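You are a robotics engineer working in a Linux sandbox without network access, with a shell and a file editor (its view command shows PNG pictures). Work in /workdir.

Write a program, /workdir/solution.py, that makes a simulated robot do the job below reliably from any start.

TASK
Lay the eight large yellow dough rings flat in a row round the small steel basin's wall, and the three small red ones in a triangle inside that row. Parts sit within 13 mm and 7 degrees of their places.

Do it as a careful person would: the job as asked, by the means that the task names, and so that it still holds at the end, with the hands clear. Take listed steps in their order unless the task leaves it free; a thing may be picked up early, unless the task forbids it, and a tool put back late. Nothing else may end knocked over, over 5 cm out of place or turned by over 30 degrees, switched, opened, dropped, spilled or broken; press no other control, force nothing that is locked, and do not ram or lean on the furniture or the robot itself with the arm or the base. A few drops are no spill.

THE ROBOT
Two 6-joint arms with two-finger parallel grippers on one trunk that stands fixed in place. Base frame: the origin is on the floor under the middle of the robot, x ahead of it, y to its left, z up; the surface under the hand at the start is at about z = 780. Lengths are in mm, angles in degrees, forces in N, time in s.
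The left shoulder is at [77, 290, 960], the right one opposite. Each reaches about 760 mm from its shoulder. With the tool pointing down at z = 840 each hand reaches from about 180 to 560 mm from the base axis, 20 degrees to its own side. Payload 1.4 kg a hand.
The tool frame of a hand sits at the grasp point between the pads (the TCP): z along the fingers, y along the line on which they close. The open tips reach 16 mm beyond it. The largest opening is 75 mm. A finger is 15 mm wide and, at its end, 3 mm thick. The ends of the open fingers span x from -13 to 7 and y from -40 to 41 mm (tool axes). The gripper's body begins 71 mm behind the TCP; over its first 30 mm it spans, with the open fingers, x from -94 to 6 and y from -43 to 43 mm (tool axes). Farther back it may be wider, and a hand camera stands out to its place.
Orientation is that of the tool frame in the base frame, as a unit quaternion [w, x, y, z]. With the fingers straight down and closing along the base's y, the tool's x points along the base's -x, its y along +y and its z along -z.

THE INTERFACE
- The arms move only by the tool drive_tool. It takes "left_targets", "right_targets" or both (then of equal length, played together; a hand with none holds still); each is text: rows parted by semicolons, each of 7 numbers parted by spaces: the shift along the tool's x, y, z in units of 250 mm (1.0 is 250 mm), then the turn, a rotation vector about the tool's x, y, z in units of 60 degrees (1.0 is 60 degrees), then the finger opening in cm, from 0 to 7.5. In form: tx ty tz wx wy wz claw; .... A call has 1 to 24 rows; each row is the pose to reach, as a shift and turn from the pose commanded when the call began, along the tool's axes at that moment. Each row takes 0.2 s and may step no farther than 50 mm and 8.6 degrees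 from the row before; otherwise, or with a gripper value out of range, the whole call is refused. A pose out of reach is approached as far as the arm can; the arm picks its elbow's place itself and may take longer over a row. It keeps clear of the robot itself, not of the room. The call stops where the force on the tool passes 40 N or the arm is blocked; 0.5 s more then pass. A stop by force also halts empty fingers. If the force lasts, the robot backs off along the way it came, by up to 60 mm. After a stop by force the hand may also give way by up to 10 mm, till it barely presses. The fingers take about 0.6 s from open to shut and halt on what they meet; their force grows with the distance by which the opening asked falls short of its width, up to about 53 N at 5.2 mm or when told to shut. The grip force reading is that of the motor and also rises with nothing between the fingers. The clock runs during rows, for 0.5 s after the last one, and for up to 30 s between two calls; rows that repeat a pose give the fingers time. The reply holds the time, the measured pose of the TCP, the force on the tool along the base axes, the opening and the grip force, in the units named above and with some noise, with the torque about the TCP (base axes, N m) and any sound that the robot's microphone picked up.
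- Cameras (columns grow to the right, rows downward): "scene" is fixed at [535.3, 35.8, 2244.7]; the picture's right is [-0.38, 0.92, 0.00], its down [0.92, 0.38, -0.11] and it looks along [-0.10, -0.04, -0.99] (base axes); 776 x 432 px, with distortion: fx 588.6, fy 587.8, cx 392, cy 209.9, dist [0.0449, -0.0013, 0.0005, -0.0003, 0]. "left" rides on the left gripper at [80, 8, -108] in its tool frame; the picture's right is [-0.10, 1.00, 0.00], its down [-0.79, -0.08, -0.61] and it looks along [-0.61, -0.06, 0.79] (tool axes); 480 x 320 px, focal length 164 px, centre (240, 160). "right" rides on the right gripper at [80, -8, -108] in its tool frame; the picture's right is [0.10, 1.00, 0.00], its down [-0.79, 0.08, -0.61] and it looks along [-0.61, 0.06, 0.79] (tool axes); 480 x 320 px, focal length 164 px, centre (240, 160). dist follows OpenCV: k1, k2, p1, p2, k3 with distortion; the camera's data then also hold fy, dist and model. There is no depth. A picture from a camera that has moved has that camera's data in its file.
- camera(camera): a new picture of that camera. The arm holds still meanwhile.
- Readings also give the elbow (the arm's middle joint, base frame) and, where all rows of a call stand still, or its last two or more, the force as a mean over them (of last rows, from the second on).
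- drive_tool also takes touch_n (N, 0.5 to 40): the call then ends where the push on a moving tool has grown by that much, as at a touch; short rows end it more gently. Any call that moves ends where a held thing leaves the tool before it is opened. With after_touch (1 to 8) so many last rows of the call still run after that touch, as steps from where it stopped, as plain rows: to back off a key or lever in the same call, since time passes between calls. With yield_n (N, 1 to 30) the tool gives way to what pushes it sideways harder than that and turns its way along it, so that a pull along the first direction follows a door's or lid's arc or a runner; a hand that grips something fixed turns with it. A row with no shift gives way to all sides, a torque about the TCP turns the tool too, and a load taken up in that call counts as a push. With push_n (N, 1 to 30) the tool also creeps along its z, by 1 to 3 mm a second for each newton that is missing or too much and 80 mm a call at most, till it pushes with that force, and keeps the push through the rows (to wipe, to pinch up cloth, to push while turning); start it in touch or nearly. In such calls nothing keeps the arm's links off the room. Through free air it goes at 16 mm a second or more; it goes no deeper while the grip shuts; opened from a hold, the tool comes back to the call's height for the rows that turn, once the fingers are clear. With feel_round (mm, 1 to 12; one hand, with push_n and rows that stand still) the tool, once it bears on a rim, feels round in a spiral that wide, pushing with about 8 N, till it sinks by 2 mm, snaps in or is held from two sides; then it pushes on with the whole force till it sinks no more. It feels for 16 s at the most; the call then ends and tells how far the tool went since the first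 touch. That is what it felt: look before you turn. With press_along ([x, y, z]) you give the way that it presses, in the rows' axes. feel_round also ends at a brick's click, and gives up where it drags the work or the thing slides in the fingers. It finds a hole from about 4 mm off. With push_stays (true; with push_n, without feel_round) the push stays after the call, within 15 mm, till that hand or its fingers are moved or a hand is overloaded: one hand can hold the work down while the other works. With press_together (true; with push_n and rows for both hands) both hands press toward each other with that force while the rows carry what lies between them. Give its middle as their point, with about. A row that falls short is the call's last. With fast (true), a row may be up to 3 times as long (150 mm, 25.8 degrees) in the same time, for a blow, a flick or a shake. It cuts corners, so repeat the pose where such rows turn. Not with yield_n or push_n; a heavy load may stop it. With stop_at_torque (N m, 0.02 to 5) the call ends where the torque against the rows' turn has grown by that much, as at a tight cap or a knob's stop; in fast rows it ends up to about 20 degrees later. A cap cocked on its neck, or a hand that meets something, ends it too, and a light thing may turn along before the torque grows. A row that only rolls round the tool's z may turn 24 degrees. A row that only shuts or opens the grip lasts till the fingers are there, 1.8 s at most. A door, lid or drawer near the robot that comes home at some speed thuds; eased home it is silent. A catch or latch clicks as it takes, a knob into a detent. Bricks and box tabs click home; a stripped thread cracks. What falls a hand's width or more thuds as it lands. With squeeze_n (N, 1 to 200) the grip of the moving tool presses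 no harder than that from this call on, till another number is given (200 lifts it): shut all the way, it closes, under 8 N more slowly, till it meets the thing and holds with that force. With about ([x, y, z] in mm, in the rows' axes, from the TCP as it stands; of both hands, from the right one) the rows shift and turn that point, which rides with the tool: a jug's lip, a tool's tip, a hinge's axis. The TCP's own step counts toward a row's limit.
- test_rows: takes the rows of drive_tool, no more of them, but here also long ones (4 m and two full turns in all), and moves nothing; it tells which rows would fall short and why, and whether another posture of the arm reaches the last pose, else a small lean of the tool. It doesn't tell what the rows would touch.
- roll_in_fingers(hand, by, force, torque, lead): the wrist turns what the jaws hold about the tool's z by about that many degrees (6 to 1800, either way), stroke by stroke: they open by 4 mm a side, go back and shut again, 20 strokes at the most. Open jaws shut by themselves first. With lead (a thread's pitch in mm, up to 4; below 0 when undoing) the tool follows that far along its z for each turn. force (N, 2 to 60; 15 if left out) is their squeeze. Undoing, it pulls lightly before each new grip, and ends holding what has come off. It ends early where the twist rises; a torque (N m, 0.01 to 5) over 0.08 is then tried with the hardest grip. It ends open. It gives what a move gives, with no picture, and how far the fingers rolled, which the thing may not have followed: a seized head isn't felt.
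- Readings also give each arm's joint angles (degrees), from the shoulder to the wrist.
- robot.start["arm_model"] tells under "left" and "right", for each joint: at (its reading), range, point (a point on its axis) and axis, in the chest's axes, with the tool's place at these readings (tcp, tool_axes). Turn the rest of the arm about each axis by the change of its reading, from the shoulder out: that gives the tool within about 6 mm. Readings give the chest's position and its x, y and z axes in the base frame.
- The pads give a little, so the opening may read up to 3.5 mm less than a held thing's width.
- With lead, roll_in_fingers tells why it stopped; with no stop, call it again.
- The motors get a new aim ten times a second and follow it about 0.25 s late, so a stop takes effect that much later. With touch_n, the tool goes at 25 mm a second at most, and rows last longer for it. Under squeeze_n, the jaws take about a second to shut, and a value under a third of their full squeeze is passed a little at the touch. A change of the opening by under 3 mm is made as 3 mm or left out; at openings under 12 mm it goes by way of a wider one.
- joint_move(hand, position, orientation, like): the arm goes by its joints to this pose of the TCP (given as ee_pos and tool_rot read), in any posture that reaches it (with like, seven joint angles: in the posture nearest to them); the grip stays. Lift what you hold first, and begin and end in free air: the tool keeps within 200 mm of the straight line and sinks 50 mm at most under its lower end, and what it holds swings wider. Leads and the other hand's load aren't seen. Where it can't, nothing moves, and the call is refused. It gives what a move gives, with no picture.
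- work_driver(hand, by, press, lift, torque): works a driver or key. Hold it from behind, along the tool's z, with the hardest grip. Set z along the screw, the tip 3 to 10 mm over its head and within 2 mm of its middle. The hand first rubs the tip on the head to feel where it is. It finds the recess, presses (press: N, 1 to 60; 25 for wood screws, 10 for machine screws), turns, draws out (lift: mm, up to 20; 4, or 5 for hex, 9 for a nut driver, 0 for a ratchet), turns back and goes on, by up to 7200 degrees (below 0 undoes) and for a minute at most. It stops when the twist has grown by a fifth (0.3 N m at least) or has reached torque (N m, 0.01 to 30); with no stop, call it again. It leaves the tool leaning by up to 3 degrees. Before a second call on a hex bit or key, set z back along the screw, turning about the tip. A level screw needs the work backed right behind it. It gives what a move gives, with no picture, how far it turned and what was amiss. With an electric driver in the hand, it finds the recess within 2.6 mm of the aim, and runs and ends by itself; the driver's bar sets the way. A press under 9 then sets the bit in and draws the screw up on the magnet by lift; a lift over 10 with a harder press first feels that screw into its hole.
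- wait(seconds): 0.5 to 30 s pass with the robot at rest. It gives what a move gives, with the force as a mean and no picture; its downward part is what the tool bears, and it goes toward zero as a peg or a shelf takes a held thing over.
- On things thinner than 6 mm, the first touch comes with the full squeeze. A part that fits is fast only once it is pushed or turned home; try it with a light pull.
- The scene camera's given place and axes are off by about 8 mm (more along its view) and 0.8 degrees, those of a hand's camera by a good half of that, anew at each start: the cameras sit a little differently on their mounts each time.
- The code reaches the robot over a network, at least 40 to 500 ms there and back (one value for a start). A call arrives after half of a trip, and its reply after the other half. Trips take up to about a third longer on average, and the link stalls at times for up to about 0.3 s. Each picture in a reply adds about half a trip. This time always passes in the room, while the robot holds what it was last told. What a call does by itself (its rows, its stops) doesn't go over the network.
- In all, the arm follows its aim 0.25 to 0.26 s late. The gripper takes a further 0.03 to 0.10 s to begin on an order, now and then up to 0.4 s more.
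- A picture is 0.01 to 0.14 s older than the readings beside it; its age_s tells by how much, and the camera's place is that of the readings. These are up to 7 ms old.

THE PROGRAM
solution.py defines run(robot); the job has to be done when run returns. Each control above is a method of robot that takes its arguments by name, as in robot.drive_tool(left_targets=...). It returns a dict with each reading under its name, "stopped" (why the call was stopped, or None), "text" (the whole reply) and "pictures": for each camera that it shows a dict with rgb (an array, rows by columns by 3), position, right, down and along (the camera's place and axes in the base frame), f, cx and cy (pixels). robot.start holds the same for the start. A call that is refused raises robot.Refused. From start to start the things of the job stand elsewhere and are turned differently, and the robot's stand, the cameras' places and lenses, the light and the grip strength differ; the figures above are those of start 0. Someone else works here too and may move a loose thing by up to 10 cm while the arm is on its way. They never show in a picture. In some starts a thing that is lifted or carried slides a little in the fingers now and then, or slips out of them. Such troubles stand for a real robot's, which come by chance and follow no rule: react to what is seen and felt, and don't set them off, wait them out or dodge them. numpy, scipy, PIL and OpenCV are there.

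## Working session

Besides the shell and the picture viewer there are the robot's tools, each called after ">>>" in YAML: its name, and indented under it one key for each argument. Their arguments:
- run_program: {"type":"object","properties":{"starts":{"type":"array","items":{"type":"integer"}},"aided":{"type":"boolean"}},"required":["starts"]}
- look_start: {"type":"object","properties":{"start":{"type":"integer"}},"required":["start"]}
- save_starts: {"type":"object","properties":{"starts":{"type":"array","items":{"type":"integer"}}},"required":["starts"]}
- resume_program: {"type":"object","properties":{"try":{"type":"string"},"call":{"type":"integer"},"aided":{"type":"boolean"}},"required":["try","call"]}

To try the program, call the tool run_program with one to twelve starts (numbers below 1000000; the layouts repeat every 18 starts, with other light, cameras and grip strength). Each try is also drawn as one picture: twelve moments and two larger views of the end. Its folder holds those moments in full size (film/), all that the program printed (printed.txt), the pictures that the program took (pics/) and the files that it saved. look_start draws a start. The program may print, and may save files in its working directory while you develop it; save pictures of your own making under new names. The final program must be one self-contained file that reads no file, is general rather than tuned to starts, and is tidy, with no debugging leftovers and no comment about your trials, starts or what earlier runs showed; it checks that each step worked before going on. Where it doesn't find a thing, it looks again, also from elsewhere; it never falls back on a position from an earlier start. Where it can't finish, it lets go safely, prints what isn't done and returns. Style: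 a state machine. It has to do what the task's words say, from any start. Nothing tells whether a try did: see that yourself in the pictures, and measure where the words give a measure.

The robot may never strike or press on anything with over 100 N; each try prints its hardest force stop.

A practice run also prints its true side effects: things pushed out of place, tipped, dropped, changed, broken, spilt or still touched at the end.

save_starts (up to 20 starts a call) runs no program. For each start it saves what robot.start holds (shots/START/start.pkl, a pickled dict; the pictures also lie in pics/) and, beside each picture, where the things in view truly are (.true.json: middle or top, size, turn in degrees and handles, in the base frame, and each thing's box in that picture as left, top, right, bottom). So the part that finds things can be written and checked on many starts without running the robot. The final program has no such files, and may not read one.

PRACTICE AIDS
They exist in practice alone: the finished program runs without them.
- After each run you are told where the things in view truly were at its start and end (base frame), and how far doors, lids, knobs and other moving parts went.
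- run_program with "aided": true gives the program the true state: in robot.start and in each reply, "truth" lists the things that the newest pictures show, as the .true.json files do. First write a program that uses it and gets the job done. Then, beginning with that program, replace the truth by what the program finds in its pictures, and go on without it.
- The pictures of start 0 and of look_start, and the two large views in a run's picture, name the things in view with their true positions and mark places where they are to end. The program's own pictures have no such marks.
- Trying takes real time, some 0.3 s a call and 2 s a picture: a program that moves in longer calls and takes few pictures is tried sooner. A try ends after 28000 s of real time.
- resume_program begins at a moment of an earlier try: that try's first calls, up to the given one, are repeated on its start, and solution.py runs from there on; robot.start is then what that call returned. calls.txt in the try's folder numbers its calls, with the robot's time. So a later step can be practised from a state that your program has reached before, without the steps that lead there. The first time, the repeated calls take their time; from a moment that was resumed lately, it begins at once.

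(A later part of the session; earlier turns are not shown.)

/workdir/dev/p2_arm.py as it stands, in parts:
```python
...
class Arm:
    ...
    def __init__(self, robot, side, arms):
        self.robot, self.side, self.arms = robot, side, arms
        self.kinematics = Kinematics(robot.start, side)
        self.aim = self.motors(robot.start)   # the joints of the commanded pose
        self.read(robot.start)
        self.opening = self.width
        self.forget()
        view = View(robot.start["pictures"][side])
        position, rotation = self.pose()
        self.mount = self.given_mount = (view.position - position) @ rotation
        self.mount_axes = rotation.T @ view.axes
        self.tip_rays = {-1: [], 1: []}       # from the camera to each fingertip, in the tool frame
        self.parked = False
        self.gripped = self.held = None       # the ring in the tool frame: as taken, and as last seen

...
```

>>> run_program:
  starts: [5,23,41,59,77,95,113,131,149,167,185,203]
  aided: true

```text
start 5: the program ran to its end; ended at 386 s after 210 calls; force stops 0; side effects: none; picture: runs/040_start5/film.png
truly, at the start (base frame, mm): small steel basin middle [455.0, -65.0, 799.0], turned -87.0 degrees; large yellow dough ring middle [394.0, 383.0, 797.0], turned -168.0 degrees; large yellow dough ring middle [394.0, 299.0, 797.0], turned -133.0 degrees; large yellow dough ring middle [402.0, 215.0, 797.0], turned -160.0 degrees; large yellow dough ring middle [391.0, 114.0, 797.0], turned 30.0 degrees; large yellow dough ring middle [477.0, 389.0, 797.0], turned 94.0 degrees; large yellow dough ring middle [485.0, 302.0, 797.0], turned -162.0 degrees; large yellow dough ring middle [489.0, 215.0, 797.0], turned -10.0 degrees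; large yellow dough ring middle [517.0, 127.0, 797.0], turned 8.0 degrees; small red dough ring middle [421.0, -356.0, 797.0], turned 94.0 degrees; small red dough ring middle [410.0, -463.0, 797.0], turned -58.0 degrees; small red dough ring middle [352.0, -506.0, 797.0], turned -42.0 degrees; narrow pastry board middle [426.0, -409.0, 786.0], turned -114.0 degrees; wide pastry board middle [441.0, 257.0, 786.0], turned -87.0 degrees
truly, at the end (base frame, mm): small steel basin middle [455.0, -65.0, 799.0], turned -87.0 degrees; large yellow dough ring middle [402.0, 406.0, 797.0], turned -158.0 degrees; large yellow dough ring middle [394.0, 299.0, 797.0], turned -133.0 degrees; large yellow dough ring middle [402.0, 215.0, 797.0], turned -160.0 degrees; large yellow dough ring middle [391.0, 114.0, 797.0], turned 30.0 degrees; large yellow dough ring middle [477.0, 389.0, 797.0], turned 94.0 degrees; large yellow dough ring middle [485.0, 302.0, 797.0], turned -162.0 degrees; large yellow dough ring middle [489.0, 215.0, 797.0], turned -10.0 degrees; large yellow dough ring middle [517.0, 127.0, 797.0], turned 8.0 degrees; small red dough ring middle [421.0, -356.0, 797.0], turned 94.0 degrees; small red dough ring middle [406.0, -458.0, 797.0], turned -63.0 degrees; small red dough ring middle [352.0, -506.0, 797.0], turned -42.0 degrees; bottle cap middle [460.0, 642.0, 1028.0], turned -90.0 degrees; green water bottle middle [460.0, 642.0, 907.0], turned -90.0 degrees; narrow pastry board middle [426.0, -409.0, 786.0], turned -114.0 degrees
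truly, parts that move: kitchen scale tare button slides from 0 (shut) to 2 (open) mm: -0 at the start, -0 to -0 on the way, -0 at the end; hanging ring turns from -1 (shut) to 100 (open) degrees: -0.4 at the start, -0.4 to -0.4 on the way, -0.4 at the end
METHOD 1
clock 385

start 23: the program ran to its end; ended at 409 s after 264 calls; force stops 0; side effects: none; picture: runs/040_start23/film.png
truly, at the start (base frame, mm): small steel basin middle [455.0, -66.0, 799.0], turned -87.0 degrees; large yellow dough ring middle [394.0, 383.0, 797.0], turned -168.0 degrees; large yellow dough ring middle [395.0, 299.0, 797.0], turned -133.0 degrees; large yellow dough ring middle [402.0, 215.0, 797.0], turned -160.0 degrees; large yellow dough ring middle [391.0, 114.0, 797.0], turned 30.0 degrees; large yellow dough ring middle [477.0, 389.0, 797.0], turned 94.0 degrees; large yellow dough ring middle [485.0, 302.0, 797.0], turned -162.0 degrees; large yellow dough ring middle [489.0, 215.0, 797.0], turned -10.0 degrees; large yellow dough ring middle [517.0, 127.0, 797.0], turned 8.0 degrees; small red dough ring middle [421.0, -357.0, 797.0], turned 94.0 degrees; small red dough ring middle [410.0, -463.0, 797.0], turned -58.0 degrees; small red dough ring middle [352.0, -506.0, 797.0], turned -42.0 degrees; wide pastry board middle [441.0, 257.0, 786.0], turned -87.0 degrees; narrow pastry board middle [425.0, -409.0, 786.0], turned -114.0 degrees
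truly, at the end (base frame, mm): small steel basin middle [455.0, -66.0, 799.0], turned -87.0 degrees; large yellow dough ring middle [392.0, 383.0, 797.0], turned -164.0 degrees; large yellow dough ring middle [395.0, 299.0, 797.0], turned -133.0 degrees; large yellow dough ring middle [402.0, 215.0, 797.0], turned -160.0 degrees; large yellow dough ring middle [391.0, 114.0, 797.0], turned 30.0 degrees; large yellow dough ring middle [477.0, 389.0, 797.0], turned 94.0 degrees; large yellow dough ring middle [485.0, 302.0, 797.0], turned -162.0 degrees; large yellow dough ring middle [489.0, 215.0, 797.0], turned -10.0 degrees; large yellow dough ring middle [517.0, 127.0, 797.0], turned 8.0 degrees; small red dough ring middle [421.0, -357.0, 797.0], turned 94.0 degrees; small red dough ring middle [411.0, -463.0, 797.0], turned -62.0 degrees; small red dough ring middle [352.0, -506.0, 797.0], turned -42.0 degrees; bottle cap middle [460.0, 642.0, 1028.0], turned -90.0 degrees; green water bottle middle [460.0, 642.0, 907.0], turned -90.0 degrees; narrow pastry board middle [426.0, -409.0, 786.0], turned -114.0 degrees
truly, parts that move: hanging ring turns from -1 (shut) to 100 (open) degrees: -0.4 at the start, -0.4 to -0.4 on the way, -0.4 at the end
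METHOD 3
clock 408

start 41: the program ran to its end; ended at 353 s after 226 calls; force stops 0; side effects: rg yellow broken; rg red broken; picture: runs/040_start41/film.png
truly, at the start (base frame, mm): small steel basin middle [455.0, -66.0, 799.0], turned -87.0 degrees; large yellow dough ring middle [394.0, 383.0, 797.0], turned -168.0 degrees; large yellow dough ring middle [395.0, 299.0, 797.0], turned -133.0 degrees; large yellow dough ring middle [402.0, 215.0, 797.0], turned -160.0 degrees; large yellow dough ring middle [391.0, 114.0, 797.0], turned 30.0 degrees; large yellow dough ring middle [477.0, 389.0, 797.0], turned 94.0 degrees; large yellow dough ring middle [485.0, 302.0, 797.0], turned -162.0 degrees; large yellow dough ring middle [489.0, 215.0, 797.0], turned -10.0 degrees; large yellow dough ring middle [517.0, 127.0, 797.0], turned 8.0 degrees; small red dough ring middle [421.0, -357.0, 797.0], turned 94.0 degrees; small red dough ring middle [410.0, -463.0, 797.0], turned -58.0 degrees; small red dough ring middle [352.0, -506.0, 797.0], turned -42.0 degrees; bottle cap middle [460.0, 642.0, 1028.0], turned -90.0 degrees; green water bottle middle [460.0, 642.0, 907.0], turned -90.0 degrees; narrow pastry board middle [425.0, -409.0, 786.0], turned -114.0 degrees; wide pastry board middle [441.0, 257.0, 786.0], turned -87.0 degrees
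truly, at the end (base frame, mm): small steel basin middle [455.0, -66.0, 799.0], turned -87.0 degrees; large yellow dough ring middle [400.0, 392.0, 791.0], turned 130.0 degrees; large yellow dough ring middle [395.0, 299.0, 797.0], turned -133.0 degrees; large yellow dough ring middle [402.0, 215.0, 797.0], turned -160.0 degrees; large yellow dough ring middle [391.0, 114.0, 797.0], turned 30.0 degrees; large yellow dough ring middle [477.0, 389.0, 797.0], turned 94.0 degrees; large yellow dough ring middle [485.0, 302.0, 797.0], turned -162.0 degrees; large yellow dough ring middle [489.0, 215.0, 797.0], turned -10.0 degrees; large yellow dough ring middle [517.0, 127.0, 797.0], turned 8.0 degrees; small red dough ring middle [422.0, -357.0, 797.0], turned 94.0 degrees; small red dough ring middle [409.0, -461.0, 797.0], turned -57.0 degrees; small red dough ring middle [352.0, -507.0, 797.0], turned -42.0 degrees; green water bottle middle [460.0, 642.0, 907.0], turned -90.0 degrees; narrow pastry board middle [426.0, -409.0, 786.0], turned -114.0 degrees
truly, parts that move: hanging ring turns from -1 (shut) to 100 (open) degrees: -0.4 at the start, -0.4 to -0.4 on the way, -0.4 at the end; kitchen scale tare button slides from 0 (shut) to 2 (open) mm: -0 at the start, -0 to -0 on the way, -0 at the end
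METHOD 5
clock 352

start 59: the program ran to its end; ended at 388 s after 251 calls; force stops 0; side effects: none; picture: runs/040_start59/film.png
truly, at the start (base frame, mm): small steel basin middle [455.0, -65.0, 799.0], turned -87.0 degrees; large yellow dough ring middle [394.0, 383.0, 797.0], turned -168.0 degrees; large yellow dough ring middle [394.0, 299.0, 797.0], turned -133.0 degrees; large yellow dough ring middle [402.0, 215.0, 797.0], turned -160.0 degrees; large yellow dough ring middle [391.0, 114.0, 797.0], turned 30.0 degrees; large yellow dough ring middle [477.0, 389.0, 797.0], turned 94.0 degrees; large yellow dough ring middle [485.0, 302.0, 797.0], turned -162.0 degrees; large yellow dough ring middle [489.0, 215.0, 797.0], turned -10.0 degrees; large yellow dough ring middle [517.0, 127.0, 797.0], turned 8.0 degrees; small red dough ring middle [421.0, -356.0, 797.0], turned 94.0 degrees; small red dough ring middle [410.0, -463.0, 797.0], turned -58.0 degrees; small red dough ring middle [352.0, -506.0, 797.0], turned -42.0 degrees; bottle cap middle [460.0, 642.0, 1028.0], turned -90.0 degrees; narrow pastry board middle [426.0, -409.0, 786.0], turned -114.0 degrees; green water bottle middle [460.0, 642.0, 907.0], turned -90.0 degrees; wide pastry board middle [441.0, 257.0, 786.0], turned -87.0 degrees
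truly, at the end (base frame, mm): small steel basin middle [455.0, -65.0, 799.0], turned -87.0 degrees; large yellow dough ring middle [394.0, 381.0, 797.0], turned -161.0 degrees; large yellow dough ring middle [394.0, 299.0, 797.0], turned -133.0 degrees; large yellow dough ring middle [402.0, 215.0, 797.0], turned -160.0 degrees; large yellow dough ring middle [391.0, 114.0, 797.0], turned 30.0 degrees; large yellow dough ring middle [477.0, 389.0, 797.0], turned 94.0 degrees; large yellow dough ring middle [485.0, 302.0, 797.0], turned -162.0 degrees; large yellow dough ring middle [489.0, 215.0, 797.0], turned -10.0 degrees; large yellow dough ring middle [517.0, 127.0, 797.0], turned 8.0 degrees; small red dough ring middle [422.0, -356.0, 797.0], turned 94.0 degrees; small red dough ring middle [411.0, -466.0, 797.0], turned -58.0 degrees; small red dough ring middle [352.0, -506.0, 797.0], turned -42.0 degrees; narrow pastry board middle [426.0, -409.0, 786.0], turned -114.0 degrees
truly, parts that move: hanging ring turns from -1 (shut) to 100 (open) degrees: -0.4 at the start, -0.4 to -0.4 on the way, -0.4 at the end; kitchen scale tare button slides from 0 (shut) to 2 (open) mm: -0 at the start, -0 to -0 on the way, -0 at the end
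METHOD 3
clock 387

start 77: the program ran to its end; ended at 334 s after 213 calls; force stops 0; side effects: none; picture: runs/040_start77/film.png
truly, at the start (base frame, mm): small steel basin middle [455.0, -66.0, 799.0], turned -87.0 degrees; large yellow dough ring middle [394.0, 383.0, 797.0], turned -168.0 degrees; large yellow dough ring middle [395.0, 299.0, 797.0], turned -133.0 degrees; large yellow dough ring middle [402.0, 215.0, 797.0], turned -160.0 degrees; large yellow dough ring middle [391.0, 114.0, 797.0], turned 30.0 degrees; large yellow dough ring middle [477.0, 389.0, 797.0], turned 94.0 degrees; large yellow dough ring middle [485.0, 302.0, 797.0], turned -162.0 degrees; large yellow dough ring middle [489.0, 215.0, 797.0], turned -10.0 degrees; large yellow dough ring middle [517.0, 127.0, 797.0], turned 8.0 degrees; small red dough ring middle [421.0, -357.0, 797.0], turned 94.0 degrees; small red dough ring middle [410.0, -463.0, 797.0], turned -58.0 degrees; small red dough ring middle [352.0, -506.0, 797.0], turned -42.0 degrees; wide pastry board middle [441.0, 257.0, 786.0], turned -87.0 degrees; narrow pastry board middle [425.0, -409.0, 786.0], turned -114.0 degrees
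truly, at the end (base frame, mm): small steel basin middle [455.0, -66.0, 799.0], turned -87.0 degrees; large yellow dough ring middle [411.0, 384.0, 797.0], turned -165.0 degrees; large yellow dough ring middle [395.0, 299.0, 797.0], turned -133.0 degrees; large yellow dough ring middle [402.0, 215.0, 797.0], turned -160.0 degrees; large yellow dough ring middle [391.0, 114.0, 797.0], turned 30.0 degrees; large yellow dough ring middle [477.0, 389.0, 797.0], turned 94.0 degrees; large yellow dough ring middle [485.0, 302.0, 797.0], turned -162.0 degrees; large yellow dough ring middle [489.0, 215.0, 797.0], turned -10.0 degrees; large yellow dough ring middle [517.0, 127.0, 797.0], turned 8.0 degrees; small red dough ring middle [421.0, -357.0, 797.0], turned 94.0 degrees; small red dough ring middle [410.0, -463.0, 797.0], turned -57.0 degrees; small red dough ring middle [352.0, -506.0, 797.0], turned -42.0 degrees; green water bottle middle [460.0, 642.0, 907.0], turned -90.0 degrees; narrow pastry board middle [425.0, -409.0, 786.0], turned -114.0 degrees
truly, parts that move: hanging ring turns from -1 (shut) to 100 (open) degrees: -0.4 at the start, -0.4 to -0.4 on the way, -0.4 at the end
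METHOD 1
clock 334

start 95: the program ran to its end; ended at 347 s after 214 calls; force stops 0; side effects: none; picture: runs/040_start95/film.png
truly, at the start (base frame, mm): small steel basin middle [455.0, -66.0, 799.0], turned -87.0 degrees; large yellow dough ring middle [394.0, 383.0, 797.0], turned -168.0 degrees; large yellow dough ring middle [395.0, 299.0, 797.0], turned -133.0 degrees; large yellow dough ring middle [402.0, 215.0, 797.0], turned -160.0 degrees; large yellow dough ring middle [391.0, 114.0, 797.0], turned 30.0 degrees; large yellow dough ring middle [477.0, 389.0, 797.0], turned 94.0 degrees; large yellow dough ring middle [485.0, 302.0, 797.0], turned -162.0 degrees; large yellow dough ring middle [489.0, 215.0, 797.0], turned -10.0 degrees; large yellow dough ring middle [517.0, 127.0, 797.0], turned 8.0 degrees; small red dough ring middle [421.0, -357.0, 797.0], turned 94.0 degrees; small red dough ring middle [410.0, -463.0, 797.0], turned -58.0 degrees; small red dough ring middle [352.0, -506.0, 797.0], turned -42.0 degrees; bottle cap middle [460.0, 642.0, 1028.0], turned -90.0 degrees; green water bottle middle [460.0, 642.0, 907.0], turned -90.0 degrees; wide pastry board middle [441.0, 257.0, 786.0], turned -87.0 degrees; narrow pastry board middle [425.0, -409.0, 786.0], turned -114.0 degrees
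truly, at the end (base frame, mm): small steel basin middle [455.0, -66.0, 799.0], turned -87.0 degrees; large yellow dough ring middle [413.0, 389.0, 797.0], turned -166.0 degrees; large yellow dough ring middle [395.0, 299.0, 797.0], turned -133.0 degrees; large yellow dough ring middle [402.0, 215.0, 797.0], turned -160.0 degrees; large yellow dough ring middle [391.0, 114.0, 797.0], turned 30.0 degrees; large yellow dough ring middle [477.0, 389.0, 797.0], turned 94.0 degrees; large yellow dough ring middle [485.0, 302.0, 797.0], turned -162.0 degrees; large yellow dough ring middle [489.0, 215.0, 797.0], turned -10.0 degrees; large yellow dough ring middle [517.0, 127.0, 797.0], turned 8.0 degrees; small red dough ring middle [421.0, -356.0, 797.0], turned 93.0 degrees; small red dough ring middle [413.0, -468.0, 797.0], turned -55.0 degrees; small red dough ring middle [352.0, -506.0, 797.0], turned -42.0 degrees; green water bottle middle [460.0, 642.0, 907.0], turned -90.0 degrees; narrow pastry board middle [425.0, -409.0, 786.0], turned -114.0 degrees
truly, parts that move: hanging ring turns from -1 (shut) to 100 (open) degrees: -0.4 at the start, -0.4 to -0.4 on the way, -0.4 at the end; kitchen scale tare button slides from 0 (shut) to 2 (open) mm: -0 at the start, -0 to -0 on the way, -0 at the end
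METHOD 0
clock 347

start 113: the program ran to its end; ended at 300 s after 161 calls; force stops 0; side effects: none; picture: runs/040_start113/film.png
truly, at the start (base frame, mm): small steel basin middle [455.0, -66.0, 799.0], turned -87.0 degrees; large yellow dough ring middle [394.0, 383.0, 797.0], turned -168.0 degrees; large yellow dough ring middle [395.0, 299.0, 797.0], turned -133.0 degrees; large yellow dough ring middle [402.0, 215.0, 797.0], turned -160.0 degrees; large yellow dough ring middle [391.0, 114.0, 797.0], turned 30.0 degrees; large yellow dough ring middle [477.0, 389.0, 797.0], turned 94.0 degrees; large yellow dough ring middle [485.0, 302.0, 797.0], turned -162.0 degrees; large yellow dough ring middle [489.0, 215.0, 797.0], turned -10.0 degrees; large yellow dough ring middle [517.0, 127.0, 797.0], turned 8.0 degrees; small red dough ring middle [421.0, -357.0, 797.0], turned 94.0 degrees; small red dough ring middle [410.0, -463.0, 797.0], turned -58.0 degrees; small red dough ring middle [352.0, -506.0, 797.0], turned -42.0 degrees; bottle cap middle [460.0, 642.0, 1028.0], turned -90.0 degrees; green water bottle middle [460.0, 642.0, 907.0], turned -90.0 degrees; narrow pastry board middle [425.0, -409.0, 786.0], turned -114.0 degrees; wide pastry board middle [441.0, 257.0, 786.0], turned -87.0 degrees
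truly, at the end (base frame, mm): small steel basin middle [455.0, -66.0, 799.0], turned -87.0 degrees; large yellow dough ring middle [396.0, 381.0, 797.0], turned -173.0 degrees; large yellow dough ring middle [395.0, 299.0, 797.0], turned -133.0 degrees; large yellow dough ring middle [402.0, 215.0, 797.0], turned -160.0 degrees; large yellow dough ring middle [391.0, 114.0, 797.0], turned 30.0 degrees; large yellow dough ring middle [477.0, 389.0, 797.0], turned 94.0 degrees; large yellow dough ring middle [485.0, 302.0, 797.0], turned -162.0 degrees; large yellow dough ring middle [489.0, 215.0, 797.0], turned -10.0 degrees; large yellow dough ring middle [517.0, 127.0, 797.0], turned 8.0 degrees; small red dough ring middle [421.0, -356.0, 797.0], turned 94.0 degrees; small red dough ring middle [411.0, -466.0, 797.0], turned -67.0 degrees; small red dough ring middle [352.0, -506.0, 797.0], turned -42.0 degrees; bottle cap middle [460.0, 642.0, 1028.0], turned -90.0 degrees; green water bottle middle [460.0, 642.0, 907.0], turned -90.0 degrees; narrow pastry board middle [425.0, -409.0, 786.0], turned -114.0 degrees
truly, parts that move: hanging ring turns from -1 (shut) to 100 (open) degrees: -0.4 at the start, -0.4 to -0.4 on the way, -0.4 at the end; kitchen scale tare button slides from 0 (shut) to 2 (open) mm: -0 at the start, -0 to -0 on the way, -0 at the end
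METHOD 4
clock 299

start 131: the program ran to its end; ended at 379 s after 213 calls; force stops 0; side effects: none; picture: runs/040_start131/film.png
truly, at the start (base frame, mm): small steel basin middle [455.0, -66.0, 799.0], turned -87.0 degrees; large yellow dough ring middle [394.0, 383.0, 797.0], turned -168.0 degrees; large yellow dough ring middle [395.0, 299.0, 797.0], turned -133.0 degrees; large yellow dough ring middle [402.0, 215.0, 797.0], turned -160.0 degrees; large yellow dough ring middle [391.0, 114.0, 797.0], turned 30.0 degrees; large yellow dough ring middle [477.0, 389.0, 797.0], turned 94.0 degrees; large yellow dough ring middle [485.0, 302.0, 797.0], turned -162.0 degrees; large yellow dough ring middle [489.0, 215.0, 797.0], turned -10.0 degrees; large yellow dough ring middle [517.0, 127.0, 797.0], turned 8.0 degrees; small red dough ring middle [421.0, -357.0, 797.0], turned 94.0 degrees; small red dough ring middle [410.0, -463.0, 797.0], turned -58.0 degrees; small red dough ring middle [352.0, -506.0, 797.0], turned -42.0 degrees; narrow pastry board middle [425.0, -409.0, 786.0], turned -114.0 degrees; wide pastry board middle [441.0, 257.0, 786.0], turned -87.0 degrees
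truly, at the end (base frame, mm): small steel basin middle [455.0, -66.0, 799.0], turned -87.0 degrees; large yellow dough ring middle [403.0, 376.0, 797.0], turned -168.0 degrees; large yellow dough ring middle [395.0, 299.0, 797.0], turned -133.0 degrees; large yellow dough ring middle [402.0, 215.0, 797.0], turned -160.0 degrees; large yellow dough ring middle [391.0, 114.0, 797.0], turned 30.0 degrees; large yellow dough ring middle [477.0, 389.0, 797.0], turned 94.0 degrees; large yellow dough ring middle [485.0, 302.0, 797.0], turned -162.0 degrees; large yellow dough ring middle [489.0, 215.0, 797.0], turned -10.0 degrees; large yellow dough ring middle [517.0, 127.0, 797.0], turned 8.0 degrees; small red dough ring middle [421.0, -356.0, 797.0], turned 93.0 degrees; small red dough ring middle [412.0, -470.0, 797.0], turned -50.0 degrees; small red dough ring middle [352.0, -506.0, 797.0], turned -42.0 degrees; bottle cap middle [460.0, 642.0, 1028.0], turned -90.0 degrees; green water bottle middle [460.0, 642.0, 907.0], turned -90.0 degrees; narrow pastry board middle [425.0, -409.0, 786.0], turned -114.0 degrees
truly, parts that move: hanging ring turns from -1 (shut) to 100 (open) degrees: -0.4 at the start, -0.4 to -0.4 on the way, -0.4 at the end; kitchen scale tare button slides from 0 (shut) to 2 (open) mm: -0 at the start, -0 to -0 on the way, -0 at the end
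METHOD 2
clock 379

start 149: the program ran to its end; ended at 259 s after 138 calls; force stops 0; side effects: rg yellow broken; picture: runs/040_start149/film.png
truly, at the start (base frame, mm): small steel basin middle [455.0, -66.0, 799.0], turned -87.0 degrees; large yellow dough ring middle [394.0, 383.0, 797.0], turned -168.0 degrees; large yellow dough ring middle [395.0, 299.0, 797.0], turned -133.0 degrees; large yellow dough ring middle [402.0, 215.0, 797.0], turned -160.0 degrees; large yellow dough ring middle [391.0, 114.0, 797.0], turned 30.0 degrees; large yellow dough ring middle [477.0, 389.0, 797.0], turned 94.0 degrees; large yellow dough ring middle [485.0, 302.0, 797.0], turned -162.0 degrees; large yellow dough ring middle [489.0, 215.0, 797.0], turned -10.0 degrees; large yellow dough ring middle [517.0, 127.0, 797.0], turned 8.0 degrees; small red dough ring middle [421.0, -357.0, 797.0], turned 94.0 degrees; small red dough ring middle [410.0, -463.0, 797.0], turned -58.0 degrees; small red dough ring middle [352.0, -506.0, 797.0], turned -42.0 degrees; wide pastry board middle [441.0, 257.0, 786.0], turned -87.0 degrees; narrow pastry board middle [425.0, -409.0, 786.0], turned -114.0 degrees
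truly, at the end (base frame, mm): small steel basin middle [455.0, -66.0, 799.0], turned -87.0 degrees; large yellow dough ring middle [371.0, 385.0, 786.0], turned -55.0 degrees; large yellow dough ring middle [395.0, 299.0, 797.0], turned -133.0 degrees; large yellow dough ring middle [402.0, 215.0, 797.0], turned -160.0 degrees; large yellow dough ring middle [391.0, 114.0, 797.0], turned 30.0 degrees; large yellow dough ring middle [477.0, 389.0, 797.0], turned 94.0 degrees; large yellow dough ring middle [485.0, 301.0, 797.0], turned -162.0 degrees; large yellow dough ring middle [489.0, 215.0, 797.0], turned -10.0 degrees; large yellow dough ring middle [517.0, 127.0, 797.0], turned 8.0 degrees; small red dough ring middle [421.0, -357.0, 797.0], turned 94.0 degrees; small red dough ring middle [416.0, -423.0, 797.0], turned -57.0 degrees; small red dough ring middle [352.0, -506.0, 797.0], turned -42.0 degrees; green water bottle middle [460.0, 642.0, 907.0], turned -90.0 degrees; narrow pastry board middle [425.0, -409.0, 786.0], turned -114.0 degrees
truly, parts that move: kitchen scale tare button slides from 0 (shut) to 2 (open) mm: -0 at the start, -0 to -0 on the way, -0 at the end; hanging ring turns from -1 (shut) to 100 (open) degrees: -0.4 at the start, -0.4 to -0.4 on the way, -0.4 at the end
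METHOD 5
clock 258

start 167: the program ran to its end; ended at 0 s after 1 calls; force stops 0; side effects: none; picture: runs/040_start167/film.png
truly, at the start (base frame, mm): small steel basin middle [455.0, -66.0, 799.0], turned -87.0 degrees; large yellow dough ring middle [394.0, 383.0, 797.0], turned -168.0 degrees; large yellow dough ring middle [395.0, 299.0, 797.0], turned -133.0 degrees; large yellow dough ring middle [402.0, 215.0, 797.0], turned -160.0 degrees; large yellow dough ring middle [391.0, 114.0, 797.0], turned 30.0 degrees; large yellow dough ring middle [477.0, 389.0, 797.0], turned 94.0 degrees; large yellow dough ring middle [485.0, 302.0, 797.0], turned -162.0 degrees; large yellow dough ring middle [489.0, 215.0, 797.0], turned -10.0 degrees; large yellow dough ring middle [517.0, 127.0, 797.0], turned 8.0 degrees; small red dough ring middle [421.0, -357.0, 797.0], turned 94.0 degrees; small red dough ring middle [410.0, -463.0, 797.0], turned -58.0 degrees; small red dough ring middle [352.0, -506.0, 797.0], turned -42.0 degrees; wide pastry board middle [441.0, 257.0, 786.0], turned -87.0 degrees; narrow pastry board middle [425.0, -409.0, 786.0], turned -114.0 degrees
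truly, at the end (base frame, mm): small steel basin middle [455.0, -66.0, 799.0], turned -87.0 degrees; large yellow dough ring middle [394.0, 383.0, 797.0], turned -168.0 degrees; large yellow dough ring middle [395.0, 299.0, 797.0], turned -133.0 degrees; large yellow dough ring middle [402.0, 215.0, 797.0], turned -160.0 degrees; large yellow dough ring middle [391.0, 114.0, 797.0], turned 30.0 degrees; large yellow dough ring middle [477.0, 389.0, 797.0], turned 94.0 degrees; large yellow dough ring middle [485.0, 302.0, 797.0], turned -162.0 degrees; large yellow dough ring middle [489.0, 215.0, 797.0], turned -10.0 degrees; large yellow dough ring middle [517.0, 127.0, 797.0], turned 8.0 degrees; small red dough ring middle [421.0, -357.0, 797.0], turned 94.0 degrees; small red dough ring middle [410.0, -463.0, 797.0], turned -58.0 degrees; small red dough ring middle [352.0, -506.0, 797.0], turned -42.0 degrees; wide pastry board middle [441.0, 257.0, 786.0], turned -87.0 degrees; narrow pastry board middle [425.0, -409.0, 786.0], turned -114.0 degrees
METHOD 4
n.py", line 1674, in call
    r = getattr(self._r, name)(**kw)
    return self._answer()
           ~~~~~~~~~~~~^^
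Refused: 7.51 is not a number from 0 to 7.5

clock 0

start 185: the program ran to its end; ended at 0 s after 1 calls; force stops 0; side effects: none; picture: runs/040_start185/film.png
truly, at the start (base frame, mm): small steel basin middle [455.0, -65.0, 799.0], turned -87.0 degrees; large yellow dough ring middle [394.0, 383.0, 797.0], turned -168.0 degrees; large yellow dough ring middle [394.0, 299.0, 797.0], turned -133.0 degrees; large yellow dough ring middle [402.0, 215.0, 797.0], turned -160.0 degrees; large yellow dough ring middle [391.0, 114.0, 797.0], turned 30.0 degrees; large yellow dough ring middle [477.0, 389.0, 797.0], turned 94.0 degrees; large yellow dough ring middle [485.0, 302.0, 797.0], turned -162.0 degrees; large yellow dough ring middle [489.0, 215.0, 797.0], turned -10.0 degrees; large yellow dough ring middle [517.0, 127.0, 797.0], turned 8.0 degrees; small red dough ring middle [421.0, -356.0, 797.0], turned 94.0 degrees; small red dough ring middle [410.0, -463.0, 797.0], turned -58.0 degrees; small red dough ring middle [352.0, -506.0, 797.0], turned -42.0 degrees; narrow pastry board middle [426.0, -409.0, 786.0], turned -114.0 degrees; wide pastry board middle [441.0, 257.0, 786.0], turned -87.0 degrees
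truly, at the end (base frame, mm): small steel basin middle [455.0, -65.0, 799.0], turned -87.0 degrees; large yellow dough ring middle [394.0, 383.0, 797.0], turned -168.0 degrees; large yellow dough ring middle [394.0, 299.0, 797.0], turned -133.0 degrees; large yellow dough ring middle [402.0, 215.0, 797.0], turned -160.0 degrees; large yellow dough ring middle [391.0, 114.0, 797.0], turned 30.0 degrees; large yellow dough ring middle [477.0, 389.0, 797.0], turned 94.0 degrees; large yellow dough ring middle [485.0, 302.0, 797.0], turned -162.0 degrees; large yellow dough ring middle [489.0, 215.0, 797.0], turned -10.0 degrees; large yellow dough ring middle [517.0, 127.0, 797.0], turned 8.0 degrees; small red dough ring middle [421.0, -356.0, 797.0], turned 94.0 degrees; small red dough ring middle [410.0, -463.0, 797.0], turned -58.0 degrees; small red dough ring middle [352.0, -506.0, 797.0], turned -42.0 degrees; narrow pastry board middle [426.0, -409.0, 786.0], turned -114.0 degrees; wide pastry board middle [441.0, 257.0, 786.0], turned -87.0 degrees
METHOD 2
n.py", line 1674, in call
    r = getattr(self._r, name)(**kw)
    return self._answer()
           ~~~~~~~~~~~~^^
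Refused: 7.51 is not a number from 0 to 7.5

clock 0

start 203: the program ran to its end; ended at 0 s after 1 calls; force stops 0; side effects: none; picture: runs/040_start203/film.png
truly, at the start (base frame, mm): small steel basin middle [455.0, -66.0, 799.0], turned -87.0 degrees; large yellow dough ring middle [394.0, 383.0, 797.0], turned -168.0 degrees; large yellow dough ring middle [395.0, 299.0, 797.0], turned -133.0 degrees; large yellow dough ring middle [402.0, 215.0, 797.0], turned -160.0 degrees; large yellow dough ring middle [391.0, 114.0, 797.0], turned 30.0 degrees; large yellow dough ring middle [477.0, 389.0, 797.0], turned 94.0 degrees; large yellow dough ring middle [485.0, 302.0, 797.0], turned -162.0 degrees; large yellow dough ring middle [489.0, 215.0, 797.0], turned -10.0 degrees; large yellow dough ring middle [517.0, 127.0, 797.0], turned 8.0 degrees; small red dough ring middle [421.0, -357.0, 797.0], turned 94.0 degrees; small red dough ring middle [410.0, -463.0, 797.0], turned -58.0 degrees; small red dough ring middle [352.0, -506.0, 797.0], turned -42.0 degrees; narrow pastry board middle [425.0, -409.0, 786.0], turned -114.0 degrees; wide pastry board middle [441.0, 257.0, 786.0], turned -87.0 degrees
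truly, at the end (base frame, mm): small steel basin middle [455.0, -66.0, 799.0], turned -87.0 degrees; large yellow dough ring middle [394.0, 383.0, 797.0], turned -168.0 degrees; large yellow dough ring middle [395.0, 299.0, 797.0], turned -133.0 degrees; large yellow dough ring middle [402.0, 215.0, 797.0], turned -160.0 degrees; large yellow dough ring middle [391.0, 114.0, 797.0], turned 30.0 degrees; large yellow dough ring middle [477.0, 389.0, 797.0], turned 94.0 degrees; large yellow dough ring middle [485.0, 302.0, 797.0], turned -162.0 degrees; large yellow dough ring middle [489.0, 215.0, 797.0], turned -10.0 degrees; large yellow dough ring middle [517.0, 127.0, 797.0], turned 8.0 degrees; small red dough ring middle [421.0, -357.0, 797.0], turned 94.0 degrees; small red dough ring middle [410.0, -463.0, 797.0], turned -58.0 degrees; small red dough ring middle [352.0, -506.0, 797.0], turned -42.0 degrees; narrow pastry board middle [425.0, -409.0, 786.0], turned -114.0 degrees; wide pastry board middle [441.0, 257.0, 786.0], turned -87.0 degrees
METHOD 0
n.py", line 1674, in call
    r = getattr(self._r, name)(**kw)
    return self._answer()
           ~~~~~~~~~~~~^^
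Refused: 7.52 is not a number from 0 to 7.5

clock 0
```

```bash
cd /workdir; sed -i 's/self.opening = self.width$/self.opening = min(self.width, 75.0)/' dev/p2_arm.py; for s in 95 5 77 131 23 59; do echo "== $s $(head -1 runs/040_start$s/printed.txt)"; for k in red yellow; do grep "CLOSE $k" runs/040_start$s/dbg.txt | awk '{ $1="";$2=""; $NF=""; printf "%s|", $0}' | sed 's/  */ /g; s/h\([0-9.]*\/[0-9.!]*\)([0-9.]*)/h\1/g'; echo; done; done
```

```text
== 95 METHOD 0
 34.7/0.4(1.4) h34.7/1.3 | 33.0/2.1(1.8) h33.0/1.7 | 32.6/3.6(1.8) h32.5/2.7 | 33.8/5.4(1.2) h33.1/1.7 | 32.3/2.3(1.7) h32.3/2.6 | 34.6/0.5(1.2) h34.6/1.3 | 32.8/2.7(1.9) h32.8/2.3 | 27.8/0.1!(1.6) h27.8/0.1 | 0.0/33.5(3.2) h0.0/34.2 | 0.3/0.0(3.2) h0.3/0.1 | 0.2/0.0(3.2) h0.2/0.1 | 0.0/38.8(3.2) h0.0/39.0 | 0.0/38.9(3.2) h0.0/39.4 | 0.0/39.3(3.2) h0.0/39.5 | 0.0/39.6(3.2) h0.0/39.7 | 0.0/39.2(3.2) h0.0/39.6 | 0.0/39.2(3.2) h0.0/39.6 | 0.0/40.1(3.2) h0.0/39.0 |
 51.5/0.6(2.2) h51.5/0.7 | 52.6/0.8(1.2) h52.6/0.3 | 51.8/0.4(1.8) h51.8/0.8 | 52.0/0.5(1.2) h52.0/0.4 | 52.2/0.8(1.2) h52.2/0.7 | 52.3/0.7(1.2) h52.3/0.1 | 52.5/0.5(1.3) h52.5/0.6 | 52.5/0.7(1.3) h52.5/0.9 | 52.6/1.2(1.2) h52.6/0.6 | 41.4/0.9!(1.8) h41.4/0.1 | 0.0/0.5(4.4) h0.0/0.1 | 0.0/0.1(4.4) h0.0/0.0 | 0.0/9.6(4.2) h0.0/9.6 | 0.0/7.5(4.4) h0.0/7.8 | 0.0/0.0(4.4) h0.0/0.0 | 0.0/11.9(4.4) h0.0/11.3 | 0.0/27.2(4.4) h0.0/26.5 | 0.0/0.1(4.2) h0.0/0.1 |
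== 5 METHOD 1
 33.9/9.0(1.5) h32.6/2.3 | 33.5/3.8(1.5) h33.1/1.7 | 33.3/5.3(1.4) h32.8/1.9 | 34.8/0.8(1.5) h33.5/1.5 | 34.8/1.0(1.4) h34.8/0.6 | 34.1/1.7(1.6) h34.1/1.3 | 32.2/2.4(2.0) h32.2/2.6 | 32.8/3.4(2.0) h32.8/2.2 | 34.1/1.8(1.6) h34.1/1.7 | 36.1/1.5(1.4) h36.3/1.5 | 36.5/1.8(1.4) h36.5/1.4 | 33.9/1.1(1.7) h33.9/1.6 | 34.2/1.6(1.7) h34.2/1.4 | 36.5/1.1(1.5) h36.5/1.1 | 33.9/0.7(1.6) h33.9/1.1 | 34.2/1.4(1.6) h34.2/1.1 | 34.5/1.1(1.6) h34.3/0.9 | 29.6/1.3(1.7) h29.6/0.2 |
 51.0/1.0(1.5) h51.0/1.1 | 48.8/1.5(2.1) h48.9/1.5 | 51.0/0.9(1.4) h50.7/0.0 | 48.4/2.0(2.2) h48.4/1.9 | 50.7/1.2(1.5) h51.2/0.7 | 49.7/7.1(1.5) h48.5/1.8 | 48.1/1.7(2.0) h47.8/0.1 | 0.0/6.5(4.6) h0.0/6.1 | 0.0/11.9(4.7) h0.0/11.9 | 0.0/22.5(4.6) h0.0/22.1 | 0.0/24.6(4.6) h0.0/24.3 | 0.0/25.2(4.7) h0.0/24.8 | 0.0/13.4(4.6) h0.0/13.7 | 0.0/20.0(4.7) h0.0/19.4 | 0.0/10.7(4.5) h0.0/10.6 | 0.0/0.0(4.4) h0.0/0.0 | 0.0/24.8(4.6) h0.0/24.2 | 0.0/25.1(4.6) h0.0/25.2 |
== 77 METHOD 1
 34.0/1.0(1.5) h34.0/1.0 | 34.2/1.4(1.5) h34.2/0.5 | 36.5/1.1(1.3) h36.5/1.3 | 34.0/1.9(1.7) h34.0/1.7 | 34.2/1.5(1.5) h34.2/1.5 | 36.5/0.9(1.3) h36.5/1.1 | 34.0/1.7(1.6) h34.0/1.9 | 35.2/1.6(1.5) h35.0/0.6 | 36.5/1.1(1.3) h36.5/1.0 | 34.0/0.8(1.5) h34.0/1.4 | 34.2/1.9(1.5) h34.2/1.3 | 36.2/0.8(1.3) h36.5/1.9 | 34.0/1.6(1.3) h34.0/1.6 | 35.2/1.9(1.3) h35.2/1.7 | 34.5/1.5(1.5) h34.5/1.2 | 34.0/1.6(1.5) h34.0/2.3 | 35.2/1.8(1.5) h35.2/2.2 | 36.5/1.5(1.3) h36.5/1.4 |
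 47.5/10.1(1.7) h47.2/0.1 | 47.5/11.2(1.5) h47.8/0.2 | 47.5/2.1(1.3) h47.2/1.3 | 47.5/0.7(1.5) h47.2/1.7 | 47.5/1.1(1.7) h47.5/1.0 | 45.5/2.1(2.1) h45.5/2.6 | 45.2/2.6(2.0) h45.2/2.1 | 49.5/1.1(1.5) h49.5/1.4 | 45.2/1.9(2.1) h45.2/2.2 | 46.8/6.0(1.5) h45.8/1.8 | 46.8/4.5(1.5) h46.0/1.5 | 46.2/3.8(1.5) h45.5/1.7 | 45.8/1.2(2.1) h45.8/1.8 | 48.0/0.7(1.6) h46.5/1.2 | 47.8/0.6(1.5) h48.8/6.9 | 47.0/7.9(1.5) h45.8/0.8 | 32.0/0.1!(2.5) h32.0/0.1 | 0.0/8.4(4.3) h0.0/8.3 |
== 131 METHOD 2
 33.4/11.4(1.6) h33.6/2.6 | 33.6/4.6(1.4) h33.2/2.7 | 33.4/4.8(1.4) h33.1/3.0 | 33.1/4.5(1.4) h32.9/2.6 | 33.8/4.5(1.3) h33.4/2.5 | 33.4/3.5(1.4) h33.1/2.6 | 33.2/4.5(1.4) h32.9/2.6 | 34.6/2.0(1.3) h34.6/2.3 | 29.8/0.1(1.6) h29.8/0.1 | 0.0/34.6(3.4) h0.0/34.9 | 0.0/38.7(3.4) h0.0/39.1 | 0.0/26.7(3.6) h0.0/26.8 | 0.0/28.7(3.3) h0.0/29.1 | 0.0/28.7(3.4) h0.0/28.8 | 0.0/29.1(3.3) h0.0/29.1 | 0.0/39.3(3.3) h0.0/38.8 | 0.0/28.2(3.4) h0.0/27.8 | 0.0/0.1(3.4) h0.0/0.0 |
 50.9/1.8(1.2) h51.3/1.4 | 49.2/4.3(1.4) h48.6/1.6 | 49.8/4.3(1.3) h49.2/1.0 | 50.9/2.1(1.2) h50.0/7.7 | 49.8/3.7(1.4) h49.2/1.1 | 49.8/6.6(1.4) h48.8/1.8 | 49.8/4.2(1.4) h49.2/1.2 | 48.8/2.8(1.4) h48.6/0.1 | 0.0/15.6(4.6) h0.0/15.1 | 0.0/27.4(4.5) h0.0/27.0 | 0.0/17.2(4.5) h0.0/17.2 | 0.0/33.4(4.6) h0.0/33.0 | 0.0/25.7(4.5) h0.0/25.8 | 0.0/24.9(4.6) h0.0/24.9 | 0.0/7.8(4.5) h0.0/7.8 | 0.0/22.2(4.6) h0.0/22.3 | 0.0/8.2(4.6) h0.0/8.9 | 0.0/6.4(4.6) h0.0/6.7 |
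== 23 METHOD 3
 37.0/0.3(1.2) 34.3/1.6!(1.2) h34.3/1.4 | 36.5/1.9(1.2) 33.8/2.7!(1.1) h33.8/2.0 | 37.9/0.1(1.9) 35.0/1.1!(1.1) h35.0/1.3 | 34.8/2.6(1.0) 33.1/1.7(1.2) h33.1/1.8 | 36.5/1.3(1.0) 33.8/2.0!(1.1) h33.8/1.7 | 34.8/1.4(1.2) 30.5/6.2!(1.7) h31.2/4.7 | 36.5/1.3(1.2) 33.8/1.6!(1.3) h33.8/2.4 | 37.0/0.0(1.9) 34.3/1.3(1.5) h34.3/1.5 | 36.5/0.7(1.1) 33.8/1.7!(1.2) h33.8/1.0 | 36.7/0.0(1.2) 34.1/1.1!(1.2) h34.1/1.3 | 37.0/0.0(1.1) 34.3/1.6(1.5) h34.3/1.5 | 36.5/1.0(1.2) 33.6/1.2!(1.2) h33.6/1.4 | 36.7/0.0(1.2) 34.1/1.0!(1.3) h34.1/1.3 | 37.0/0.1(1.0) 34.3/1.6(1.0) h34.3/0.9 | 36.5/1.2(1.2) 33.6/1.1!(1.0) h33.6/1.2 | 36.7/0.0(1.2) 33.8/1.3!(1.2) h33.8/1.1 | 37.0/0.2(1.2) 34.3/1.7(1.5) h34.1/1.3 | 37.2/0.0(1.0) 34.3/0.8(1.5) h34.3/1.1 |
 52.6/0.5(1.0) 49.7/1.6(1.0) h49.7/0.8 | 52.6/0.0(1.2) 49.9/0.8(1.5) h49.9/1.0 | 52.1/0.2(1.2) 49.2/1.0(1.2) h49.2/1.8 | 52.3/0.8(1.2) 49.4/0.9(1.1) h49.4/0.9 | 52.3/0.3(5.8) 49.7/1.2!(1.2) h49.7/0.8 | 52.6/0.1(1.0) 49.9/0.9(1.0) h49.7/0.7 | 51.8/0.7(1.2) 49.0/1.1(1.2) h49.2/0.5 | 52.3/0.5(1.2) 49.2/0.7(1.4) h49.2/1.2 | 52.3/0.1(1.1) 49.4/1.4(1.5) h49.4/1.0 | 52.6/0.1(1.3) 49.7/0.5(1.5) h49.7/1.4 | 52.6/0.1(1.1) 49.9/1.2(1.5) h49.9/0.9 | 51.8/1.0(1.2) 49.2/1.0!(1.2) h49.2/1.3 | 52.3/0.0(1.6) 49.4/0.8(1.2) h49.4/0.9 | 52.3/0.0(1.2) 49.7/0.9(1.0) h49.7/0.7 | 52.6/0.1(1.2) 49.7/1.0(1.5) h49.9/0.9 | 51.8/0.6(1.2) 49.2/0.9!(1.2) h49.2/0.8 | 52.3/0.2(1.2) 49.4/0.6!(1.1) h49.4/1.4 | 52.3/0.1(1.3) 49.7/1.1(1.5) h49.4/0.9 |
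== 59 METHOD 3
 37.0/0.0(1.0) 34.2/2.0(1.5) h34.2/0.9 | 36.4/1.3(1.2) 33.8/1.3!(1.1) h33.8/1.3 | 36.8/0.2(1.0) 34.0/1.3(1.0) h34.0/1.9 | 37.0/0.2(1.2) 34.2/1.5(1.5) h34.2/1.6 | 36.4/0.6(1.1) 33.8/1.5!(1.3) h33.8/1.7 | 36.8/0.1(1.2) 34.0/1.5(1.0) h34.0/1.2 | 37.0/0.1(1.0) 34.2/0.8(1.0) h34.2/1.4 | 36.4/0.6(1.2) 33.8/1.5!(1.2) h33.8/0.9 | 36.8/0.0(1.1) 34.0/1.6(1.5) h34.0/1.2 | 37.2/0.2(1.1) 34.2/0.9(1.6) h34.2/1.6 | 36.4/0.7(1.2) 33.8/1.7!(1.3) h33.8/1.5 | 36.8/0.1(1.1) 34.0/1.3(1.5) h34.0/1.4 | 37.0/0.0(1.0) 34.2/1.0(1.0) h34.2/0.8 | 36.4/0.8(1.2) 33.8/1.7!(1.1) h33.8/1.6 | 36.8/0.2(1.2) 34.0/1.2(1.6) h34.0/1.6 | 37.0/0.1(1.2) 34.2/1.1(1.5) h34.2/1.1 | 36.4/0.6(1.0) 33.6/1.3!(1.1) h33.8/1.3 | 36.8/0.1(1.2) 34.0/1.9(1.6) h34.0/1.5 |
 52.0/1.2!(1.8) 49.2/1.2!(1.2) h49.2/1.3 | 53.4/0.0(2.0) 50.6/0.9!(1.1) h50.6/1.0 | 50.4/1.6(1.1) 47.8/1.7!(1.3) h47.8/2.3 | 52.0/1.1(1.2) 49.2/1.1!(1.1) h49.2/1.6 | 52.4/0.5(1.9) 49.6/1.2!(1.2) h49.6/0.7 | 53.2/0.1(1.9) 50.4/1.1!(1.3) h50.4/1.1 | 53.2/0.1(1.9) 50.4/0.8!(1.1) h50.2/0.6 | 51.8/0.0(1.6) 49.2/1.8!(1.3) h49.2/0.9 | 52.4/0.5(1.0) 49.6/1.1!(1.1) h49.6/1.2 | 53.2/0.0(1.9) 50.2/0.1!(1.2) h50.4/1.0 | 52.4/0.1(1.9) 49.6/1.2!(1.4) h49.6/0.8 | 52.0/1.4(1.0) 49.2/1.5!(1.1) h49.2/1.5 | 52.2/0.7(1.2) 49.6/0.9!(1.2) h49.6/1.3 | 52.4/0.0(1.9) 49.6/0.8!(1.3) h49.6/0.9 | 52.8/0.4(5.8) 49.8/0.9!(1.2) h49.8/1.0 | 52.0/0.5(1.2) 49.2/1.3!(1.1) h49.2/0.7 | 52.2/0.6(1.2) 49.4/1.4!(1.1) h49.4/0.9 | 52.4/0.6(5.8) 49.6/0.8!(1.1) h49.6/0.8 |
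```

```bash
cd /workdir; grep -E "CLOSE|held|raised|down|straddle" runs/040_start113/dbg.txt | cut -c1-170; grep -E "held" runs/040_start{95,5,77,131}/dbg.txt | cut -d: -f2 | cut -c1-170
```

```text
  down [ 0.9  1.5 -6.7] True bend 72
  raised [-0.8 -1.9  0.9]
  held [-1.  0. 11.] [0. 0.] -> NONE sq 0.1 w 6.7 exp tilt 1 true d [-3.1  0.8  7.8] tilt 2
  held [-1.  0. 11.] [0. 0.] -> NONE sq 0.0 w 6.7 exp tilt 0 true d [-3.   0.2  7.4] tilt 2
  held [-1.  0. 11.] [0. 0.] -> NONE sq 0.2 w 6.7 exp tilt 0 true d [-2.5  0.1  7.7] tilt 2
    CLOSE red 6.7/0.1(5.7) h6.7/0.0(1.6) o0.0/22.7(1.2)
  held [-1.  0. 11.] [0. 0.] -> NONE sq 0.0 w 5.3 exp tilt 1 true d [-3.   0.5  8.6] tilt 0
  held [-1.  0. 11.] [0. 0.] -> NONE sq 0.0 w 5.3 exp tilt 0 true d [-3.1 -0.3  8.1] tilt 0
  held [-1.  0. 11.] [0. 0.] -> NONE sq 0.1 w 5.3 exp tilt 1 true d [-2.4  0.3  7.8] tilt 0
    CLOSE red 6.7/0.1(5.7) h5.3/0.1(1.3) o0.0/35.9(1.1)
  held [-1.  0. 11.] [0. 0.] -> NONE sq 0.1 w 6.5 exp tilt 1 true d [-2.8 -0.1  9.1] tilt 1
  held [-1.  0. 11.] [0. 0.] -> NONE sq 0.1 w 6.5 exp tilt 1 true d [-2.7  0.5  7.6] tilt 1
  held [-1.  0. 11.] [0. 0.] -> NONE sq 0.0 w 6.5 exp tilt 1 true d [-2.9  0.4  7.8] tilt 0
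    CLOSE red 6.5/0.1(5.8) h6.5/0.0(1.4) o0.0/25.0(1.1)
  down [-1.  -1.1 -2.1] True bend 69
  raised [0.3 1.2 1.1]
  held [-1.   0.  11.5] [-5.  0.] -> NONE sq 0.0 w 24.5 exp tilt 1 true d [-0.9 -1.5  4.9] tilt 1
  held [-1.   0.  11.5] [-5.  0.] -> NONE sq 0.1 w 24.5 exp tilt 1 true d [-0.4 -0.2  4.4] tilt 0
  held [-1.   0.  11.5] [-5.  0.] -> NONE sq 0.1 w 24.5 exp tilt 0 true d [-0.9 -0.7  5.5] tilt 1
    CLOSE yellow 24.5/0.1(5.8) h24.5/0.0(0.9) o13.0/0.0(1.1)
  held [-1.   0.  11.5] [-5.  0.] -> NONE sq 0.0 w 24.7 exp tilt 1 true d [-1.1 -1.   5.8] tilt 0
  held [-1.   0.  11.5] [-5.  0.] -> NONE sq 0.1 w 24.7 exp tilt 1 true d [-1.3 -0.2  5.7] tilt 0
  held [-1.   0.  11.5] [-5.  0.] -> NONE sq 0.0 w 24.7 exp tilt 1 true d [-1.1 -0.6  5.8] tilt 0
    CLOSE yellow 24.7/0.0(5.7) h24.7/0.1(0.9) o14.9/0.1(0.9)
  held [-1.   0.  11.5] [-5.  0.] -> NONE sq 0.1 w 24.7 exp tilt 1 true d [-0.5 -0.8  5.8] tilt 0
  held [-1.   0.  11.5] [-5.  0.] -> NONE sq 0.0 w 24.7 exp tilt 0 true d [-1.1  0.1  6.5] tilt 0
  held [-1.   0.  11.5] [-5.  0.] -> NONE sq 0.1 w 24.7 exp tilt 0 true d [-0.8  0.1  5.9] tilt 0
    CLOSE yellow 24.7/0.0(5.7) h24.7/0.1(0.9) o14.9/0.0(1.1)
  STOPPED drive_tool stopped in row 1 (right hand)
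  held [-1.  0. 11.] [0. 0.] -> NONE sq 38.8 w 0.0 exp tilt 1 true d [ 3.6 -0.8 52.2] tilt 0
  held [-1.  0. 11.] [0. 0.] -> NONE sq 39.1 w 0.0 exp tilt 2 true d [ 5.6  1.7 51.7] tilt 0
  held [-1.  0. 11.] [0. 0.] -> NONE sq 39.9 w 0.0 exp tilt 1 true d [ 2.8 -1.4 25.5] tilt 0
  STOPPED drive_tool stopped in row 1 (left hand)
  held [-1.  0. 11.] [0. 0.] -> NONE sq 0.0 w 0.0 exp tilt 0 true d [ 0.9 21.6 52.1] tilt 0
  held [-1.  0. 11.] [0. 0.] -> NONE sq 0.1 w 0.0 exp tilt 0 true d [ 3.7 22.5 51.8] tilt 0
  held [-1.  0. 11.] [0. 0.] -> NONE sq 0.1 w 0.0 exp tilt 0 true d [ 1.7 22.7 20.6] tilt 0
  held [-1.  0. 11.] [0. 0.] -> NONE sq 0.1 w 29.6 exp tilt 0 true d [ 0.5  3.7 52.7] tilt 0
  held [-1.  0. 11.] [0. 0.] -> NONE sq 0.0 w 29.6 exp tilt 1 true d [ 1.9  3.8 51.8] tilt 0
  held [-1.  0. 11.] [0. 0.] -> d [10.9 -0.5  0.4] [-12.1  -1.9] q 0.75 sq 0.0 w 29.6 exp tilt 0 true d [-1.4  0.7 23. ] tilt 0
  held [-1.   0.  11.5] [-5.  0.] -> NONE sq 24.8 w 0.0 exp tilt 1 true d [ 9.7 21.2 51.7] tilt 0
  held [-1.   0.  11.5] [-5.  0.] -> NONE sq 25.2 w 0.0 exp tilt 1 true d [ 9.9 20.3 53. ] tilt 0
  held [-1.   0.  11.5] [-5.  0.] -> NONE sq 25.0 w 0.0 exp tilt 1 true d [ 5.2 21.6 20.9] tilt 0
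  held [-1. -0. 11.] [0. 0.] -> d [3.5 0.4 0.3] [-5.8 -0.9] q 0.89 sq 2.0 w 36.5 exp tilt 0 true d [-0.6 -0.5  8.5] tilt 0
  held [-1. -0. 11.] [0. 0.] -> d [3.6 0.5 0. ] [-5.7 -0.7] q 0.88 sq 1.9 w 36.5 exp tilt 0 true d [-1.8  0.1  7.9] tilt 0
  held [-1. -0. 11.] [0. 0.] -> d [ 3.6  0.4 -0. ] [-5.1  0.3] q 0.89 sq 1.1 w 36.5 exp tilt 0 true d [-0.5  0.7  7.8] tilt 0
  STOPPED drive_tool stopped in row 1 (left hand)
  held [-1.  0. 11.] [0. 0.] -> NONE sq 8.5 w 0.0 exp tilt 1 true d [-2.4 16.2 51.3] tilt 0
  held [-1.  0. 11.] [0. 0.] -> NONE sq 7.8 w 0.0 exp tilt 1 true d [-2.5 13.8 51.3] tilt 0
  held [-1.  0. 11.] [0. 0.] -> NONE sq 8.0 w 0.0 exp tilt 1 true d [ 0.9 19.3 18.3] tilt 0
  held [-1.  0. 11.] [0. 0.] -> NONE sq 0.0 w 0.0 exp tilt 2 true d [ 5.5 -0.7 51.6] tilt 0
  held [-1.  0. 11.] [0. 0.] -> NONE sq 0.1 w 0.0 exp tilt 2 true d [ 3.9  1.3 50.3] tilt 0
  held [-1.  0. 11.] [0. 0.] -> NONE sq 0.1 w 0.0 exp tilt 1 true d [ 4.5 -1.1 25.8] tilt 0
  held [-1.  0. 11.] [0. 0.] -> NONE sq 6.5 w 0.0 exp tilt 2 true d [ 5.2 -8.1 52. ] tilt 0
  held [-1.  0. 11.] [0. 0.] -> NONE sq 6.7 w 0.0 exp tilt 2 true d [ 4.8 -8.8 52.6] tilt 0
  held [-1.  0. 11.] [0. 0.] -> NONE sq 6.7 w 0.0 exp tilt 1 true d [  4.3 -12.4  23.9] tilt 0
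```

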